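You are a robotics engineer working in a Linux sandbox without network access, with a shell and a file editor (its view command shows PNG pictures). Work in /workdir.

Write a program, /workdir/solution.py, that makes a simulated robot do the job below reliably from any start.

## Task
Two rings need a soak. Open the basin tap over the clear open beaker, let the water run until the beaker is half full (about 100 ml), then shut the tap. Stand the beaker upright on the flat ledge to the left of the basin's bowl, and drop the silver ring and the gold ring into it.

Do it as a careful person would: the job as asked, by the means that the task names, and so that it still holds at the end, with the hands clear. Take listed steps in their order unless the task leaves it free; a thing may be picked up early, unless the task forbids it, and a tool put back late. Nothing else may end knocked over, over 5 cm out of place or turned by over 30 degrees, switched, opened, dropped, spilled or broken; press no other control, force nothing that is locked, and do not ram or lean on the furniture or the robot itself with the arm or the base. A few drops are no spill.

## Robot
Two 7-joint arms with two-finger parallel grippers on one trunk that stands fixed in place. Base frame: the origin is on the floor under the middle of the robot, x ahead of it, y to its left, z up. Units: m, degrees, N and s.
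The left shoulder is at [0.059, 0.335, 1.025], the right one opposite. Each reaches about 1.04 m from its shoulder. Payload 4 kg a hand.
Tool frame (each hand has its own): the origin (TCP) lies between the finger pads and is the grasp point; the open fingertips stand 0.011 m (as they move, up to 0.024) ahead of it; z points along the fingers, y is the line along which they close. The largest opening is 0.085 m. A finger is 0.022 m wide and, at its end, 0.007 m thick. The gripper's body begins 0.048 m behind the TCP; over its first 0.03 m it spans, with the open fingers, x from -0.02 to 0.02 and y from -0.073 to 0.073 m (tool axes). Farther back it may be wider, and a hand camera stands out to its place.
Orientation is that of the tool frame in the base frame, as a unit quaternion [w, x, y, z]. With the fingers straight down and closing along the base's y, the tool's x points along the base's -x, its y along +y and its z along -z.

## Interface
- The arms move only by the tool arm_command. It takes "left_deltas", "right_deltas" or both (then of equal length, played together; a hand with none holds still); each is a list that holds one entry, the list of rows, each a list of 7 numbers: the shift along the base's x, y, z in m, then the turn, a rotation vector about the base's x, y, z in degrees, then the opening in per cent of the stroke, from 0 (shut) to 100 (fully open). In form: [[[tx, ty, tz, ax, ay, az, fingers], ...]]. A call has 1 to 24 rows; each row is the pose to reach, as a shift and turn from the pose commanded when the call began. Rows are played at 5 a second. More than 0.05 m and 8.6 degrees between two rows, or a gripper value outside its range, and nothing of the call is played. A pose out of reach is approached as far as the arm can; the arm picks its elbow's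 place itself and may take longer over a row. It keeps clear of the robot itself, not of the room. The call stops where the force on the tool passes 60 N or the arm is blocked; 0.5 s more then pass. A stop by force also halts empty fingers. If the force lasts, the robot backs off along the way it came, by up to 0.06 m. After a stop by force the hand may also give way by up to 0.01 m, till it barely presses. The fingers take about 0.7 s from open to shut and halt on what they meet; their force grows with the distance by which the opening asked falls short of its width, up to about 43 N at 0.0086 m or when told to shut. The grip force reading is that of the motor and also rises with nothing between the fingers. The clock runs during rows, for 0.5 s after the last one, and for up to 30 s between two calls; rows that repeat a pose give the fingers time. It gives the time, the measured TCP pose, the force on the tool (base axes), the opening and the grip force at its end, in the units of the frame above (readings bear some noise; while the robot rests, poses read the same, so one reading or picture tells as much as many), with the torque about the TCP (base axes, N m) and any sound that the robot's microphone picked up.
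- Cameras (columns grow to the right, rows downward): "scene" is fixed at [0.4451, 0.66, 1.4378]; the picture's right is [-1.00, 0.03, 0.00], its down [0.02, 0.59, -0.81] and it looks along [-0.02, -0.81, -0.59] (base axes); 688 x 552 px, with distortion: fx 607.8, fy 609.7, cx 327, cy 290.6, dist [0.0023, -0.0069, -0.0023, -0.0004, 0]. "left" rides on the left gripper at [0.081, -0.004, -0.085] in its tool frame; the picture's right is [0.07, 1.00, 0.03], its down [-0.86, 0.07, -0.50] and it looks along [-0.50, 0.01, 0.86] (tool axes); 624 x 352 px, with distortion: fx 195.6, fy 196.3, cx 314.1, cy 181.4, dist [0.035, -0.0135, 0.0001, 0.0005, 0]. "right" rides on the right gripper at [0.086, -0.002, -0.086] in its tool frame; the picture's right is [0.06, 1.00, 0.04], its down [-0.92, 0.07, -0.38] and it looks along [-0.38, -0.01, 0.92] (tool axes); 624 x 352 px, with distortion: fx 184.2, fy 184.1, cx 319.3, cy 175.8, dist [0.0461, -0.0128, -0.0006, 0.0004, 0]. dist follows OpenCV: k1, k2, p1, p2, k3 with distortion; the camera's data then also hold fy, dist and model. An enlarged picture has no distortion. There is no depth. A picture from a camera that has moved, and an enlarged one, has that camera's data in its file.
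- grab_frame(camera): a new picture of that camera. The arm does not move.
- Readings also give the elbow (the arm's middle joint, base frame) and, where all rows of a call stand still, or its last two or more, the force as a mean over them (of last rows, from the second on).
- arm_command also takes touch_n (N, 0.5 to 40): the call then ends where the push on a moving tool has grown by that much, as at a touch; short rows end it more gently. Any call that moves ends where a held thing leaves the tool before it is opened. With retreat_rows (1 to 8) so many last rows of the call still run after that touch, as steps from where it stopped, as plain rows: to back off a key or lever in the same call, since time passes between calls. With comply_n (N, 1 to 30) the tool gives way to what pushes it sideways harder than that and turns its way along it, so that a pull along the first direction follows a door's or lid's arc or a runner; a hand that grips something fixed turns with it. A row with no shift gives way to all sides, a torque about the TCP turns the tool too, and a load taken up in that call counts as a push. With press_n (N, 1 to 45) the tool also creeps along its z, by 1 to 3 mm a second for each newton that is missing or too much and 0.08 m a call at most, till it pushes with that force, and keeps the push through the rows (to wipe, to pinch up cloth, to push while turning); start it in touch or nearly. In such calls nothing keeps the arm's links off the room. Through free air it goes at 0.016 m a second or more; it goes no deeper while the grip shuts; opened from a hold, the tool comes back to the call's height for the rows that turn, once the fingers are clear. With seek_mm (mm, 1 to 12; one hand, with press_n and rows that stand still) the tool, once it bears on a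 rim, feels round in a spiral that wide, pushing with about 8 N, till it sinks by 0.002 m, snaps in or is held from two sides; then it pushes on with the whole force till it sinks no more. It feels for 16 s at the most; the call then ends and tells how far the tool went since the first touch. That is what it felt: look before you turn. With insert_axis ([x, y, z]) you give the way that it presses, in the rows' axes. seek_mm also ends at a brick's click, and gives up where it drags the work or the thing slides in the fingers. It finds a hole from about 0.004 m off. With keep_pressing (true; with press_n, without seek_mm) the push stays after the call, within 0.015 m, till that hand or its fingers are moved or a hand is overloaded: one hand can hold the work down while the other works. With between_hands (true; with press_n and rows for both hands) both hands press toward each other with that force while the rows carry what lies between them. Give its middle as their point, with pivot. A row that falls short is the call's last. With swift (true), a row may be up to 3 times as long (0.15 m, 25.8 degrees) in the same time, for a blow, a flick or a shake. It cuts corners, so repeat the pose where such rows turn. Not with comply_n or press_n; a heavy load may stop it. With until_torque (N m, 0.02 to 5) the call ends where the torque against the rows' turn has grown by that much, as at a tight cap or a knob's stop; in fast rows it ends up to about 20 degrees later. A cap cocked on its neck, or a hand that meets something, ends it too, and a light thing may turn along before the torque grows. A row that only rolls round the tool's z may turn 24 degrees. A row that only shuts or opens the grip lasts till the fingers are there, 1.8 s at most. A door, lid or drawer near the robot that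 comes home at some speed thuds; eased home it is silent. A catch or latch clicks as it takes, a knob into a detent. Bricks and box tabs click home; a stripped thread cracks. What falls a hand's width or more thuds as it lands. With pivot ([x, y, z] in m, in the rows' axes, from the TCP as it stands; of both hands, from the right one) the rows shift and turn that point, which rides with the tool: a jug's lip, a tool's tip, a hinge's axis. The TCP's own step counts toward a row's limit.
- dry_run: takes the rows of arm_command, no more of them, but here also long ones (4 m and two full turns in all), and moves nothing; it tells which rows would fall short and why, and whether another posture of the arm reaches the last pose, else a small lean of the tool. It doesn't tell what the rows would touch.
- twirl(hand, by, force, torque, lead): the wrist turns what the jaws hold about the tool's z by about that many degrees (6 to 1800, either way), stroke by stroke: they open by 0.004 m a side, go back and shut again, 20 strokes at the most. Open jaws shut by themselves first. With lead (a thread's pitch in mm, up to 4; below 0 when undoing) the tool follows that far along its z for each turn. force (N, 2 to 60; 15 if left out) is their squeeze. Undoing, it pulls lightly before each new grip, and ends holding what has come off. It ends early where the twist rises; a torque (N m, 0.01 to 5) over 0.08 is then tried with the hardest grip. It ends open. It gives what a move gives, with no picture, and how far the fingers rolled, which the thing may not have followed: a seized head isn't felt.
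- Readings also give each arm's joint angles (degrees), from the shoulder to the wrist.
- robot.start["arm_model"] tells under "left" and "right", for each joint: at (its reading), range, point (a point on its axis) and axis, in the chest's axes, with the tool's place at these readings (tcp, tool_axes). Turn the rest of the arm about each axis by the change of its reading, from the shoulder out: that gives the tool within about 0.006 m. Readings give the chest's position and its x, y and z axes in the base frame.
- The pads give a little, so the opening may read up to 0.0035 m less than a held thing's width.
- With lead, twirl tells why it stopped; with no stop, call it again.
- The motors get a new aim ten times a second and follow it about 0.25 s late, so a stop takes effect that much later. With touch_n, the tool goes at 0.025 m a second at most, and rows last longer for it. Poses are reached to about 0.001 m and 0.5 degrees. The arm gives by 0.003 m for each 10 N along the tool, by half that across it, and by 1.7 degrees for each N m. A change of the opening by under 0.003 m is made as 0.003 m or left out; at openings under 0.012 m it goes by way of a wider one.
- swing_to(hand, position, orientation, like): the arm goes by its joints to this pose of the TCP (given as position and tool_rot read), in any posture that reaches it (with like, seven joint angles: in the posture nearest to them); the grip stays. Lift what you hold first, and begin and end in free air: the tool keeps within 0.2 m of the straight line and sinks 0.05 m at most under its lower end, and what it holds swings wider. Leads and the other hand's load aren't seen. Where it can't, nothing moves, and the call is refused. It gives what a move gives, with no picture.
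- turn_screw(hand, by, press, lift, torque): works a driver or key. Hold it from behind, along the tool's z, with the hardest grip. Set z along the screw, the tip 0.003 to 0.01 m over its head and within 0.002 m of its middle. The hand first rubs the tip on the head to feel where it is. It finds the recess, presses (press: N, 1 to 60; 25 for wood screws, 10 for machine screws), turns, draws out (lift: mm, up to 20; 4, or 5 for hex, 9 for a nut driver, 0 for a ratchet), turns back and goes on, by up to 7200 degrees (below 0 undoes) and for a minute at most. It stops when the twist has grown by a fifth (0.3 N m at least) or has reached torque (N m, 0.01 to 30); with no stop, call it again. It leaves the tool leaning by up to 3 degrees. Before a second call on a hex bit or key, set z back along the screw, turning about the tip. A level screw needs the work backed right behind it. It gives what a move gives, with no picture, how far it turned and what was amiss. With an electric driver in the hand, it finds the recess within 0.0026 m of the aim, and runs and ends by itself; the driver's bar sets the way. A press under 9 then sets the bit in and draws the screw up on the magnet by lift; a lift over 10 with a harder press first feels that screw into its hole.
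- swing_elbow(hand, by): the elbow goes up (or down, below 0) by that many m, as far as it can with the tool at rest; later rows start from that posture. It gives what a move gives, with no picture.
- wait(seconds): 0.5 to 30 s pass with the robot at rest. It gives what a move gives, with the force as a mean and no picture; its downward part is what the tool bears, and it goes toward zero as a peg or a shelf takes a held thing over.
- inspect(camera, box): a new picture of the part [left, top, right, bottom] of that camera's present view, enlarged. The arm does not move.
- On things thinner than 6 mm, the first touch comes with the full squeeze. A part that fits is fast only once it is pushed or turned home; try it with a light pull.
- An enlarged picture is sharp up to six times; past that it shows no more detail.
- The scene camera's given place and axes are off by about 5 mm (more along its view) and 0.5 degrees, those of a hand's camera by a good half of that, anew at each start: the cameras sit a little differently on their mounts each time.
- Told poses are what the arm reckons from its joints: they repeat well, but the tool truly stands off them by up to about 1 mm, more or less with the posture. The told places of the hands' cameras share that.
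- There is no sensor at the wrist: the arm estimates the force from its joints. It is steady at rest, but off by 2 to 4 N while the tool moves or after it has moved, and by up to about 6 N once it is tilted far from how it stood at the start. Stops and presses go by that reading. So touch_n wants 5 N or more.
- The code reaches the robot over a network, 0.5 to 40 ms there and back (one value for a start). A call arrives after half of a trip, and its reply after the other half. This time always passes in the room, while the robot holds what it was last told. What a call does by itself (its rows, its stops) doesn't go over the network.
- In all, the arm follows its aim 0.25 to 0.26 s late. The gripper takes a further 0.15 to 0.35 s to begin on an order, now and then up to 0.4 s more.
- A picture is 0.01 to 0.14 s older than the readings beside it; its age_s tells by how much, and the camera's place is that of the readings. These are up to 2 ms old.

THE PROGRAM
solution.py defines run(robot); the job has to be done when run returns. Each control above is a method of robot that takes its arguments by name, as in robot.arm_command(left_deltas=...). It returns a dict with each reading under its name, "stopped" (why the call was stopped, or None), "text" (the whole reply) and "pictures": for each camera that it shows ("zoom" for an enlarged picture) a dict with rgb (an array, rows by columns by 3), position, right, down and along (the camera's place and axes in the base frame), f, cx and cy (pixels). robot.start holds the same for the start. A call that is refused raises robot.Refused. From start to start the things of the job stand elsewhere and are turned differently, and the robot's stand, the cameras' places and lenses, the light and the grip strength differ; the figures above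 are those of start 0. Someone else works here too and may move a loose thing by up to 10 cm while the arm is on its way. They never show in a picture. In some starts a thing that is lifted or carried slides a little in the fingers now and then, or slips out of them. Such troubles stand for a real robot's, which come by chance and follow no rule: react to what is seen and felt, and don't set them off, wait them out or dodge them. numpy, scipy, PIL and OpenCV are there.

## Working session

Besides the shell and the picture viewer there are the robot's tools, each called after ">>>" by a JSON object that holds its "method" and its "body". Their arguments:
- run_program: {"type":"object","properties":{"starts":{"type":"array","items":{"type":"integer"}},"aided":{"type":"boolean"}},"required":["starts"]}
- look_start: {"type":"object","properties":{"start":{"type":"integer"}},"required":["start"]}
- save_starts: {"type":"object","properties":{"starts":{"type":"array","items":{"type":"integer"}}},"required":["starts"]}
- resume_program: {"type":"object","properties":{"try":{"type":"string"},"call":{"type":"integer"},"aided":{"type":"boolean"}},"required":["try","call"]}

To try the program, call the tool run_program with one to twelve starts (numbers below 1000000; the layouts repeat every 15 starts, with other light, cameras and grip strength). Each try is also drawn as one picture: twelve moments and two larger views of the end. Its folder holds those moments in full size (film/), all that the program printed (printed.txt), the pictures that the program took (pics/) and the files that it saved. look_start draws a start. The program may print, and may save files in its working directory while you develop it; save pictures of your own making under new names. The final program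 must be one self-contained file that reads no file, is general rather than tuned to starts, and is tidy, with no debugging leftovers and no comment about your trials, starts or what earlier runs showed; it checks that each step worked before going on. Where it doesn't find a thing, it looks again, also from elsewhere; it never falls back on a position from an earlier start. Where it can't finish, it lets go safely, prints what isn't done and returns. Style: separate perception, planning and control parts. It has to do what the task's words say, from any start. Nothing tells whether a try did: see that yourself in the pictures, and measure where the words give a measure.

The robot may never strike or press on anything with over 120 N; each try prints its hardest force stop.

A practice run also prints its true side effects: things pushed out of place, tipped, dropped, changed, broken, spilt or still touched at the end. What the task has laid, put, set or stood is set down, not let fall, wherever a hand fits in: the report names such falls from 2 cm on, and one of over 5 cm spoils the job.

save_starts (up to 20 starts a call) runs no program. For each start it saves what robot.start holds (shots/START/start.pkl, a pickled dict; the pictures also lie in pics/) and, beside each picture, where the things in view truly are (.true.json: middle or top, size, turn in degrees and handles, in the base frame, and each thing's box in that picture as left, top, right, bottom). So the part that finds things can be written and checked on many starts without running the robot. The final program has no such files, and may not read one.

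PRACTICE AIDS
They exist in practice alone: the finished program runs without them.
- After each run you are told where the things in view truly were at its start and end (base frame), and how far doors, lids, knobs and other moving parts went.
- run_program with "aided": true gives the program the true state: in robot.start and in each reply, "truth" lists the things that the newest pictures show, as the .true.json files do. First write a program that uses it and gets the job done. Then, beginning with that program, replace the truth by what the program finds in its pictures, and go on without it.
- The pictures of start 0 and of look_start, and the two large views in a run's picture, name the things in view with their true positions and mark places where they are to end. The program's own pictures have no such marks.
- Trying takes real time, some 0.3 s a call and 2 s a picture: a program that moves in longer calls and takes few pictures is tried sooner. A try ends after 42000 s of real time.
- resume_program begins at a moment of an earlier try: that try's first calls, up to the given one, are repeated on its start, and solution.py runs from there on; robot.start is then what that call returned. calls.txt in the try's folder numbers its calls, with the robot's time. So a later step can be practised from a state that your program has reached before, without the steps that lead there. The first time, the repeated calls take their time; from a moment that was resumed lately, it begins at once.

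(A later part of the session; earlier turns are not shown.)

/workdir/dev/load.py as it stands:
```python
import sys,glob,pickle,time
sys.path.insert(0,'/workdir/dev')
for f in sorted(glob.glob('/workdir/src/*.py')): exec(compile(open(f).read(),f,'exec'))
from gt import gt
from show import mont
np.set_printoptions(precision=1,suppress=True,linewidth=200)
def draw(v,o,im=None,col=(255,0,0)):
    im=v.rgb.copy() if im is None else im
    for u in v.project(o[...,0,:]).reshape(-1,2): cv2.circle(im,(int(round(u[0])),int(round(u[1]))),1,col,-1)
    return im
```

>>> {"method": "run_program", "body": {"starts": [34,35,36,37,38,39,40,41,42,43,44,45]}}

```text
start 34: the program ran to its end; ended at 212 s after 152 calls; force stops 0; side effects: none; picture: runs/015_start34/film.png
truly, at the start (base frame, m): refill beaker middle [0.615, 0.176, 0.869], turned 51.0 degrees; basin left ledge top [0.577, 0.248, 0.829], turned -86.0 degrees; silver ring middle [0.555, 0.35, 0.833], turned 16.0 degrees; gold ring middle [0.65, 0.287, 0.833], turned 57.0 degrees; hanging caddy middle [0.746, 0.514, 1.212], turned -86.0 degrees; black tub lid middle [0.738, 0.141, 0.945], turned -114.0 degrees; basin tap middle [0.742, -0.13, 0.934], turned to -0.0 degrees (shut 0.0, open 28.0); ribbed black tub middle [0.738, 0.141, 0.883], turned -114.0 degrees
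truly, at the end (base frame, m): refill beaker middle [0.565, 0.227, 0.869], turned 81.0 degrees; basin left ledge top [0.577, 0.248, 0.829], turned -86.0 degrees; gold ring middle [0.553, 0.226, 0.837], turned 121.0 degrees; basin tap middle [0.742, -0.13, 0.934], turned to -0.0 degrees (shut 0.0, open 28.0); tooth mug middle [0.764, -0.026, 0.881], turned -40.0 degrees; basin tap heat control middle [0.774, -0.142, 0.915], turned to -23.9 degrees (shut -45.0, open 45.0); black tub lid middle [0.738, 0.141, 0.945], turned -114.0 degrees; ribbed black tub middle [0.738, 0.141, 0.883], turned -114.0 degrees; basin plug middle [0.754, -0.214, 0.84], turned -132.0 degrees; soap dispenser pump middle [0.754, -0.318, 0.991], slid to -0.0 (shut 0.0, open 0.013); hanging caddy middle [0.746, 0.514, 1.212], turned -86.0 degrees; soap dispenser middle [0.754, -0.329, 0.899], turned -177.0 degrees
truly, parts that move: basin tap turns from 0 (shut) to 28 (open) degrees: -0 at the start, -0 to 3.3 on the way, -0 at the end; basin tap heat control turns from -45 (shut) to 45 (open) degrees: -24 at the start, -24.1 to -23.9 on the way, -23.9 at the end; soap dispenser pump slides from 0 (shut) to 13 (open) mm: -0 at the start, -0 to -0 on the way, -0 at the end

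start 35: the program ran to its end; ended at 210 s after 148 calls; force stops 0; side effects: none; picture: runs/015_start35/film.png
truly, at the start (base frame, m): refill beaker middle [0.581, 0.052, 0.865], turned -150.0 degrees; basin left ledge top [0.622, 0.111, 0.825], turned -95.0 degrees; silver ring middle [0.558, 0.183, 0.829], turned 109.0 degrees; gold ring middle [0.684, 0.183, 0.829], turned -144.0 degrees; basin tap middle [0.725, -0.289, 0.93], turned to -0.0 degrees (shut 0.0, open 28.0); black tub lid middle [0.758, 0.042, 0.941], turned -84.0 degrees; tooth mug middle [0.752, -0.147, 0.877], turned -61.0 degrees; basin tap heat control middle [0.755, -0.306, 0.911], turned to -24.0 degrees (shut -45.0, open 45.0); ribbed black tub middle [0.758, 0.042, 0.879], turned -84.0 degrees; hanging caddy middle [0.829, 0.347, 1.208], turned -95.0 degrees
truly, at the end (base frame, m): refill beaker middle [0.617, 0.07, 0.865], turned -150.0 degrees; basin left ledge top [0.622, 0.111, 0.825], turned -95.0 degrees; gold ring middle [0.608, 0.068, 0.84], turned 74.0 degrees; basin tap middle [0.725, -0.289, 0.93], turned to -0.0 degrees (shut 0.0, open 28.0); tooth mug middle [0.752, -0.147, 0.877], turned -61.0 degrees; basin tap heat control middle [0.755, -0.306, 0.911], turned to -24.0 degrees (shut -45.0, open 45.0); basin plug middle [0.734, -0.358, 0.836], turned -114.0 degrees; black tub lid middle [0.758, 0.042, 0.941], turned -84.0 degrees; ribbed black tub middle [0.758, 0.042, 0.879], turned -84.0 degrees; hanging caddy middle [0.829, 0.347, 1.208], turned -95.0 degrees; soap dispenser pump middle [0.704, -0.524, 0.987], slid to -0.0 (shut 0.0, open 0.013); soap dispenser middle [0.715, -0.528, 0.895], turned -113.0 degrees
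truly, parts that move: basin tap turns from 0 (shut) to 28 (open) degrees: -0 at the start, -0 to 3.2 on the way, -0 at the end; basin tap heat control turns from -45 (shut) to 45 (open) degrees: -24 at the start, -24.1 to -23.7 on the way, -24 at the end; soap dispenser pump slides from 0 (shut) to 13 (open) mm: -0 at the start, -0 to -0 on the way, -0 at the end

start 36: the program ran to its end; ended at 217 s after 160 calls; force stops 0; side effects: none; picture: runs/015_start36/film.png
truly, at the start (base frame, m): refill beaker middle [0.613, 0.032, 0.867], turned -58.0 degrees; basin left ledge top [0.597, 0.11, 0.827], turned -94.0 degrees; silver ring middle [0.53, 0.167, 0.831], turned 10.0 degrees; gold ring middle [0.609, 0.195, 0.831], turned -86.0 degrees
truly, at the end (base frame, m): refill beaker middle [0.595, 0.091, 0.867], turned -57.0 degrees; basin left ledge top [0.597, 0.11, 0.827], turned -94.0 degrees; gold ring middle [0.586, 0.093, 0.841], turned -95.0 degrees; basin tap middle [0.708, -0.288, 0.932], turned to -0.0 degrees (shut 0.0, open 28.0); tooth mug middle [0.736, -0.14, 0.88], turned -81.0 degrees; basin tap heat control middle [0.738, -0.304, 0.913], turned to -23.7 degrees (shut -45.0, open 45.0); basin plug middle [0.716, -0.357, 0.838], turned -54.0 degrees; black tub lid middle [0.745, 0.056, 0.943], turned -85.0 degrees; ribbed black tub middle [0.745, 0.056, 0.882], turned -85.0 degrees; hanging caddy middle [0.8, 0.35, 1.211], turned -94.0 degrees; soap dispenser middle [0.734, -0.47, 0.898], turned -149.0 degrees
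truly, parts that move: basin tap turns from 0 (shut) to 28 (open) degrees: -0 at the start, -0 to 2.8 on the way, -0 at the end; basin tap heat control turns from -45 (shut) to 45 (open) degrees: -24 at the start, -24 to -23.5 on the way, -23.7 at the end; soap dispenser pump slides from 0 (shut) to 13 (open) mm: -0 at the start, -0 to -0 on the way, -0 at the end

start 37: the program ran to its end; ended at 218 s after 155 calls; force stops 0; side effects: none; picture: runs/015_start37/film.png
truly, at the start (base frame, m): refill beaker middle [0.53, 0.014, 0.865], turned 119.0 degrees; basin left ledge top [0.572, 0.12, 0.825], turned -93.0 degrees; silver ring middle [0.498, 0.1, 0.829], turned 106.0 degrees; gold ring middle [0.552, 0.155, 0.829], turned 65.0 degrees; basin tap middle [0.69, -0.275, 0.93], turned to -0.0 degrees (shut 0.0, open 28.0); black tub lid middle [0.703, -0.04, 0.941], turned -64.0 degrees; basin tap heat control middle [0.721, -0.291, 0.911], turned to -24.0 degrees (shut -45.0, open 45.0); tooth mug middle [0.737, -0.203, 0.878], turned -94.0 degrees; ribbed black tub middle [0.703, -0.04, 0.879], turned -64.0 degrees; soap dispenser pump middle [0.723, -0.428, 0.987], slid to -0.0 (shut 0.0, open 0.013); basin plug middle [0.698, -0.349, 0.836], turned -137.0 degrees; soap dispenser middle [0.728, -0.438, 0.896], turned -152.0 degrees
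truly, at the end (base frame, m): refill beaker middle [0.599, 0.058, 0.865], turned 114.0 degrees; basin left ledge top [0.572, 0.12, 0.825], turned -93.0 degrees; gold ring middle [0.596, 0.053, 0.833], turned 90.0 degrees; basin tap middle [0.69, -0.275, 0.93], turned to -0.0 degrees (shut 0.0, open 28.0); black tub lid middle [0.703, -0.04, 0.941], turned -64.0 degrees; ribbed black tub middle [0.703, -0.04, 0.879], turned -64.0 degrees; tooth mug middle [0.737, -0.203, 0.878], turned -94.0 degrees; basin tap heat control middle [0.721, -0.291, 0.911], turned to -24.2 degrees (shut -45.0, open 45.0); basin plug middle [0.698, -0.349, 0.836], turned -137.0 degrees; soap dispenser pump middle [0.723, -0.428, 0.987], slid to -0.0 (shut 0.0, open 0.013); hanging caddy middle [0.772, 0.364, 1.208], turned -93.0 degrees; soap dispenser middle [0.728, -0.438, 0.896], turned -152.0 degrees
truly, parts that move: basin tap turns from 0 (shut) to 28 (open) degrees: -0 at the start, -0 to 3 on the way, -0 at the end; basin tap heat control turns from -45 (shut) to 45 (open) degrees: -24 at the start, -24.2 to -23.9 on the way, -24.2 at the end; soap dispenser pump slides from 0 (shut) to 13 (open) mm: -0 at the start, -0 to -0 on the way, -0 at the end

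start 38: the program ran to its end; ended at 212 s after 148 calls; force stops 0; side effects: none; picture: runs/015_start38/film.png
truly, at the start (base frame, m): refill beaker middle [0.562, 0.086, 0.874], turned -171.0 degrees; basin left ledge top [0.585, 0.191, 0.834], turned -90.0 degrees; silver ring middle [0.531, 0.272, 0.838], turned -71.0 degrees; gold ring middle [0.576, 0.298, 0.838], turned 11.0 degrees; basin tap middle [0.726, -0.197, 0.939], turned to -0.0 degrees (shut 0.0, open 28.0); tooth mug middle [0.721, -0.053, 0.886], turned -120.0 degrees; black tub lid middle [0.722, 0.107, 0.95], turned -36.0 degrees; basin tap heat control middle [0.757, -0.211, 0.92], turned to -24.0 degrees (shut -45.0, open 45.0); ribbed black tub middle [0.722, 0.107, 0.888], turned -36.0 degrees; basin plug middle [0.745, -0.284, 0.845], turned -41.0 degrees; soap dispenser pump middle [0.747, -0.402, 0.996], slid to -0.0 (shut 0.0, open 0.013)
truly, at the end (base frame, m): refill beaker middle [0.588, 0.172, 0.874], turned -170.0 degrees; basin left ledge top [0.585, 0.191, 0.834], turned -90.0 degrees; gold ring middle [0.587, 0.167, 0.848], turned -14.0 degrees; tooth mug middle [0.721, -0.053, 0.886], turned -120.0 degrees; basin tap middle [0.726, -0.197, 0.939], turned to -0.0 degrees (shut 0.0, open 28.0); basin tap heat control middle [0.757, -0.211, 0.92], turned to -23.4 degrees (shut -45.0, open 45.0); black tub lid middle [0.722, 0.107, 0.95], turned -36.0 degrees; ribbed black tub middle [0.722, 0.107, 0.888], turned -36.0 degrees; basin plug middle [0.745, -0.284, 0.845], turned -41.0 degrees; hanging caddy middle [0.769, 0.446, 1.217], turned -90.0 degrees; soap dispenser pump middle [0.747, -0.402, 0.996], slid to -0.0 (shut 0.0, open 0.013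); soap dispenser middle [0.752, -0.412, 0.904], turned -155.0 degrees
truly, parts that move: basin tap turns from 0 (shut) to 28 (open) degrees: -0 at the start, -0 to 3.2 on the way, -0 at the end; basin tap heat control turns from -45 (shut) to 45 (open) degrees: -24 at the start, -24 to -23.4 on the way, -23.4 at the end; soap dispenser pump slides from 0 (shut) to 13 (open) mm: -0 at the start, -0 to -0 on the way, -0 at the end

start 39: the program ran to its end; ended at 218 s after 165 calls; force stops 0; side effects: none; picture: runs/015_start39/film.png
truly, at the start (base frame, m): refill beaker middle [0.52, 0.127, 0.861], turned 21.0 degrees; basin left ledge top [0.523, 0.198, 0.821], turned -84.0 degrees; silver ring middle [0.473, 0.285, 0.825], turned -167.0 degrees; gold ring middle [0.526, 0.248, 0.825], turned -135.0 degrees; hanging caddy middle [0.68, 0.471, 1.204], turned -84.0 degrees; basin tap middle [0.705, -0.173, 0.926], turned to -0.0 degrees (shut 0.0, open 28.0); black tub lid middle [0.673, 0.179, 0.937], turned -39.0 degrees; basin tap heat control middle [0.738, -0.183, 0.907], turned to -24.0 degrees (shut -45.0, open 45.0); tooth mug middle [0.739, -0.091, 0.873], turned -29.0 degrees; ribbed black tub middle [0.673, 0.179, 0.875], turned -39.0 degrees; basin plug middle [0.74, -0.252, 0.832], turned -48.0 degrees; soap dispenser pump middle [0.735, -0.399, 0.983], slid to -0.0 (shut 0.0, open 0.013)
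truly, at the end (base frame, m): refill beaker middle [0.53, 0.158, 0.861], turned 22.0 degrees; basin left ledge top [0.523, 0.198, 0.821], turned -84.0 degrees; gold ring middle [0.531, 0.159, 0.837], turned -147.0 degrees; basin tap middle [0.705, -0.173, 0.926], turned to 0.0 degrees (shut 0.0, open 28.0); tooth mug middle [0.739, -0.091, 0.873], turned -29.0 degrees; basin tap heat control middle [0.738, -0.183, 0.907], turned to -22.9 degrees (shut -45.0, open 45.0); black tub lid middle [0.673, 0.179, 0.937], turned -39.0 degrees; basin plug middle [0.74, -0.252, 0.832], turned -48.0 degrees; ribbed black tub middle [0.673, 0.179, 0.875], turned -39.0 degrees; hanging caddy middle [0.68, 0.471, 1.204], turned -84.0 degrees; soap dispenser pump middle [0.735, -0.399, 0.983], slid to -0.0 (shut 0.0, open 0.013); soap dispenser middle [0.74, -0.41, 0.891], turned -157.0 degrees
truly, parts that move: basin tap turns from 0 (shut) to 28 (open) degrees: -0 at the start, -0 to 2.5 on the way, 0 at the end; basin tap heat control turns from -45 (shut) to 45 (open) degrees: -24 at the start, -24 to -22.9 on the way, -22.9 at the end; soap dispenser pump slides from 0 (shut) to 13 (open) mm: -0 at the start, -0 to -0 on the way, -0 at the end

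start 40: the program ran to its end; ended at 232 s after 160 calls; force stops 0; side effects: none; picture: runs/015_start40/film.png
truly, at the start (base frame, m): refill beaker middle [0.584, 0.075, 0.876], turned -148.0 degrees; basin left ledge top [0.583, 0.163, 0.836], turned -94.0 degrees; silver ring middle [0.572, 0.248, 0.84], turned 84.0 degrees; gold ring middle [0.635, 0.263, 0.84], turned 41.0 degrees; black tub lid middle [0.709, 0.05, 0.952], turned -137.0 degrees; hanging caddy middle [0.783, 0.406, 1.219], turned -94.0 degrees; basin tap middle [0.699, -0.233, 0.941], turned to -0.0 degrees (shut 0.0, open 28.0); ribbed black tub middle [0.709, 0.05, 0.89], turned -137.0 degrees
truly, at the end (base frame, m): refill beaker middle [0.579, 0.123, 0.876], turned -136.0 degrees; basin left ledge top [0.583, 0.163, 0.836], turned -94.0 degrees; gold ring middle [0.574, 0.135, 0.85], turned 42.0 degrees; basin tap middle [0.699, -0.233, 0.941], turned to -0.0 degrees (shut 0.0, open 28.0); tooth mug middle [0.748, -0.14, 0.888], turned -114.0 degrees; black tub lid middle [0.709, 0.05, 0.952], turned -137.0 degrees; basin tap heat control middle [0.73, -0.249, 0.922], turned to -23.5 degrees (shut -45.0, open 45.0); ribbed black tub middle [0.709, 0.05, 0.89], turned -137.0 degrees; basin plug middle [0.705, -0.304, 0.847], turned -63.0 degrees; hanging caddy middle [0.783, 0.406, 1.219], turned -94.0 degrees; soap dispenser pump middle [0.725, -0.429, 0.998], slid to -0.0 (shut 0.0, open 0.013); soap dispenser middle [0.727, -0.44, 0.906], turned -170.0 degrees
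truly, parts that move: basin tap turns from 0 (shut) to 28 (open) degrees: -0 at the start, -0 to 3.4 on the way, -0 at the end; basin tap heat control turns from -45 (shut) to 45 (open) degrees: -24 at the start, -24 to -23.5 on the way, -23.5 at the end; soap dispenser pump slides from 0 (shut) to 13 (open) mm: -0 at the start, -0 to -0 on the way, -0 at the end

start 41: the program ran to its end; ended at 249 s after 181 calls; force stops 0; side effects: none; picture: runs/015_start41/film.png
truly, at the start (base frame, m): refill beaker middle [0.626, 0.125, 0.875], turned -104.0 degrees; basin left ledge top [0.592, 0.147, 0.835], turned -97.0 degrees; silver ring middle [0.603, 0.256, 0.839], turned -89.0 degrees; gold ring middle [0.648, 0.222, 0.839], turned -72.0 degrees; basin tap middle [0.688, -0.255, 0.94], turned to -0.0 degrees (shut 0.0, open 28.0); hanging caddy middle [0.805, 0.379, 1.218], turned -97.0 degrees
truly, at the end (base frame, m): refill beaker middle [0.561, 0.13, 0.875], turned -95.0 degrees; basin left ledge top [0.592, 0.147, 0.835], turned -97.0 degrees; gold ring middle [0.571, 0.137, 0.85], turned -95.0 degrees; basin tap middle [0.688, -0.255, 0.94], turned to -0.0 degrees (shut 0.0, open 28.0); tooth mug middle [0.745, -0.12, 0.887], turned -84.0 degrees; basin tap heat control middle [0.718, -0.272, 0.921], turned to -23.8 degrees (shut -45.0, open 45.0); black tub lid middle [0.741, 0.037, 0.951], turned -77.0 degrees; ribbed black tub middle [0.741, 0.037, 0.889], turned -77.0 degrees; basin plug middle [0.708, -0.334, 0.846], turned -106.0 degrees; soap dispenser pump middle [0.655, -0.447, 0.997], slid to -0.0 (shut 0.0, open 0.013); hanging caddy middle [0.805, 0.379, 1.218], turned -97.0 degrees; soap dispenser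 middle [0.654, -0.458, 0.905], turned 174.0 degrees
truly, parts that move: basin tap turns from 0 (shut) to 28 (open) degrees: -0 at the start, -0 to 2.7 on the way, -0 at the end; basin tap heat control turns from -45 (shut) to 45 (open) degrees: -24 at the start, -24 to -23.3 on the way, -23.8 at the end; soap dispenser pump slides from 0 (shut) to 13 (open) mm: -0 at the start, -0 to -0 on the way, -0 at the end

start 42: the program ran to its end; ended at 241 s after 180 calls; force stops 0; side effects: none; picture: runs/015_start42/film.png
truly, at the start (base frame, m): refill beaker middle [0.546, 0.13, 0.86], turned 75.0 degrees; basin left ledge top [0.581, 0.233, 0.82], turned -86.0 degrees; silver ring middle [0.508, 0.294, 0.824], turned 157.0 degrees; gold ring middle [0.65, 0.279, 0.824], turned -41.0 degrees
truly, at the end (base frame, m): refill beaker middle [0.569, 0.19, 0.86], turned 75.0 degrees; basin left ledge top [0.581, 0.233, 0.82], turned -86.0 degrees; gold ring middle [0.574, 0.183, 0.835], turned 154.0 degrees; basin tap middle [0.751, -0.144, 0.925], turned to -0.0 degrees (shut 0.0, open 28.0); black tub lid middle [0.733, 0.116, 0.936], turned -53.0 degrees; tooth mug middle [0.787, -0.049, 0.873], turned -82.0 degrees; basin tap heat control middle [0.783, -0.154, 0.906], turned to -22.5 degrees (shut -45.0, open 45.0); ribbed black tub middle [0.733, 0.116, 0.874], turned -53.0 degrees; basin plug middle [0.769, -0.214, 0.831], turned -95.0 degrees; soap dispenser pump middle [0.752, -0.345, 0.982], slid to -0.0 (shut 0.0, open 0.013); hanging caddy middle [0.746, 0.501, 1.203], turned -86.0 degrees; soap dispenser middle [0.758, -0.354, 0.891], turned -149.0 degrees
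truly, parts that move: basin tap turns from 0 (shut) to 28 (open) degrees: -0 at the start, -0 to 2.9 on the way, -0 at the end; basin tap heat control turns from -45 (shut) to 45 (open) degrees: -24 at the start, -24 to -22 on the way, -22.5 at the end; soap dispenser pump slides from 0 (shut) to 13 (open) mm: -0 at the start, -0 to -0 on the way, -0 at the end

start 43: the program ran to its end; ended at 211 s after 151 calls; force stops 0; side effects: none; picture: runs/015_start43/film.png
truly, at the start (base frame, m): refill beaker middle [0.604, -0.001, 0.875], turned -64.0 degrees; basin left ledge top [0.616, 0.092, 0.835], turned -96.0 degrees; silver ring middle [0.574, 0.083, 0.839], turned 43.0 degrees; gold ring middle [0.63, 0.189, 0.839], turned -117.0 degrees; basin tap middle [0.714, -0.309, 0.94], turned to -0.0 degrees (shut 0.0, open 28.0); black tub lid middle [0.735, -0.07, 0.951], turned -119.0 degrees; basin tap heat control middle [0.743, -0.326, 0.921], turned to -24.0 degrees (shut -45.0, open 45.0)
truly, at the end (base frame, m): refill beaker middle [0.645, 0.087, 0.875], turned -63.0 degrees; basin left ledge top [0.616, 0.092, 0.835], turned -96.0 degrees; gold ring middle [0.64, 0.099, 0.849], turned -123.0 degrees; basin tap middle [0.714, -0.309, 0.94], turned to -0.0 degrees (shut 0.0, open 28.0); tooth mug middle [0.738, -0.223, 0.888], turned -96.0 degrees; black tub lid middle [0.735, -0.07, 0.951], turned -119.0 degrees; ribbed black tub middle [0.735, -0.07, 0.89], turned -119.0 degrees; basin tap heat control middle [0.743, -0.326, 0.921], turned to -23.7 degrees (shut -45.0, open 45.0); basin plug middle [0.726, -0.389, 0.846], turned -49.0 degrees; hanging caddy middle [0.827, 0.325, 1.219], turned -96.0 degrees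; soap dispenser pump middle [0.717, -0.519, 0.997], slid to -0.0 (shut 0.0, open 0.013); soap dispenser middle [0.717, -0.53, 0.906], turned 179.0 degrees
truly, parts that move: basin tap turns from 0 (shut) to 28 (open) degrees: -0 at the start, -0 to 3 on the way, -0 at the end; basin tap heat control turns from -45 (shut) to 45 (open) degrees: -24 at the start, -24 to -23.5 on the way, -23.7 at the end; soap dispenser pump slides from 0 (shut) to 13 (open) mm: -0 at the start, -0 to -0 on the way, -0 at the end

start 44: the program ran to its end; ended at 216 s after 150 calls; force stops 0; side effects: none; picture: runs/015_start44/film.png
truly, at the start (base frame, m): refill beaker middle [0.559, 0.196, 0.861], turned -146.0 degrees; basin left ledge top [0.544, 0.222, 0.821], turned -84.0 degrees; silver ring middle [0.51, 0.278, 0.825], turned -159.0 degrees; gold ring middle [0.565, 0.282, 0.825], turned 66.0 degrees; black tub lid middle [0.687, 0.217, 0.937], turned -98.0 degrees; hanging caddy middle [0.702, 0.494, 1.204], turned -84.0 degrees; ribbed black tub middle [0.687, 0.217, 0.875], turned -98.0 degrees; basin tap middle [0.723, -0.15, 0.926], turned to -0.0 degrees (shut 0.0, open 28.0)
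truly, at the end (base frame, m): refill beaker middle [0.566, 0.164, 0.861], turned -133.0 degrees; basin left ledge top [0.544, 0.222, 0.821], turned -84.0 degrees; gold ring middle [0.568, 0.171, 0.833], turned -41.0 degrees; basin tap middle [0.723, -0.15, 0.926], turned to -0.0 degrees (shut 0.0, open 28.0); tooth mug middle [0.728, 0.042, 0.873], turned -28.0 degrees; basin tap heat control middle [0.756, -0.161, 0.907], turned to -24.1 degrees (shut -45.0, open 45.0); basin plug middle [0.752, -0.219, 0.832], turned -72.0 degrees; black tub lid middle [0.687, 0.217, 0.937], turned -98.0 degrees; ribbed black tub middle [0.687, 0.217, 0.875], turned -98.0 degrees; soap dispenser pump middle [0.771, -0.296, 0.983], slid to -0.0 (shut 0.0, open 0.013); soap dispenser middle [0.772, -0.307, 0.891], turned -176.0 degrees; hanging caddy middle [0.702, 0.494, 1.204], turned -84.0 degrees
truly, parts that move: basin tap turns from 0 (shut) to 28 (open) degrees: -0 at the start, -0 to 4 on the way, -0 at the end; basin tap heat control turns from -45 (shut) to 45 (open) degrees: -24 at the start, -24.1 to -23.6 on the way, -24.1 at the end; soap dispenser pump slides from 0 (shut) to 13 (open) mm: -0 at the start, -0 to -0 on the way, -0 at the end

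start 45: the program ran to its end; ended at 230 s after 175 calls; force stops 0; side effects: none; picture: runs/015_start45/film.png
truly, at the start (base frame, m): refill beaker middle [0.551, 0.053, 0.867], turned 6.0 degrees; basin left ledge top [0.569, 0.147, 0.827], turned -94.0 degrees; silver ring middle [0.521, 0.214, 0.831], turned -87.0 degrees; gold ring middle [0.565, 0.174, 0.831], turned -87.0 degrees; basin tap middle [0.685, -0.249, 0.932], turned to -0.0 degrees (shut 0.0, open 28.0); black tub lid middle [0.706, 0.027, 0.943], turned -94.0 degrees
truly, at the end (base frame, m): refill beaker middle [0.563, 0.086, 0.867], turned 6.0 degrees; basin left ledge top [0.569, 0.147, 0.827], turned -94.0 degrees; gold ring middle [0.562, 0.088, 0.843], turned -100.0 degrees; basin tap middle [0.684, -0.25, 0.932], turned to -0.0 degrees (shut 0.0, open 28.0); tooth mug middle [0.73, -0.159, 0.88], turned -111.0 degrees; basin tap heat control middle [0.715, -0.265, 0.913], turned to -23.2 degrees (shut -45.0, open 45.0); black tub lid middle [0.706, 0.027, 0.943], turned -94.0 degrees; ribbed black tub middle [0.706, 0.027, 0.881], turned -94.0 degrees; basin plug middle [0.698, -0.322, 0.838], turned -51.0 degrees; hanging caddy middle [0.77, 0.389, 1.21], turned -94.0 degrees; soap dispenser pump middle [0.649, -0.463, 0.989], slid to -0.0 (shut 0.0, open 0.013); soap dispenser middle [0.648, -0.475, 0.898], turned 175.0 degrees
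truly, parts that move: basin tap turns from 0 (shut) to 28 (open) degrees: -0 at the start, -0 to 2.8 on the way, -0 at the end; basin tap heat control turns from -45 (shut) to 45 (open) degrees: -24 at the start, -24 to -23.2 on the way, -23.2 at the end; soap dispenser pump slides from 0 (shut) to 13 (open) mm: -0 at the start, -0 to -0 on the way, -0 at the end
```

```bash
cd /workdir && python dev/verify.py 015 2>&1 | tail -40; ls runs | tail -15; wc -l solution.py
```

```text
start34 score 0.71 level 49.3 mm = 51% of capacity 52 zooms 
start35 score 0.82 level 48.5 mm = 50% of capacity 51 zooms 
start36 score 0.84 level 49.8 mm = 52% of capacity 56 zooms 
start37 score 0.88 level 48.0 mm = 49% of capacity 54 zooms 
start38 score 0.82 level 48.0 mm = 49% of capacity 51 zooms 
start39 score 0.95 level 47.5 mm = 48% of capacity 60 zooms 
start40 score 0.91 level 50.3 mm = 52% of capacity 55 zooms 
start41 score 0.93 level 48.8 mm = 50% of capacity 62 zooms 
start42 score 0.86 level 48.0 mm = 49% of capacity 61 zooms 
start43 score 0.91 level 49.5 mm = 51% of capacity 53 zooms 
start44 score 0.78 level 49.8 mm = 52% of capacity 52 zooms 
start45 score 0.90 level 47.5 mm = 48% of capacity 62 zooms 
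014_start0
014_start1
014_start7
015_start34
015_start35
015_start36
015_start37
015_start38
015_start39
015_start40
015_start41
015_start42
015_start43
015_start44
015_start45
1255 solution.py
```

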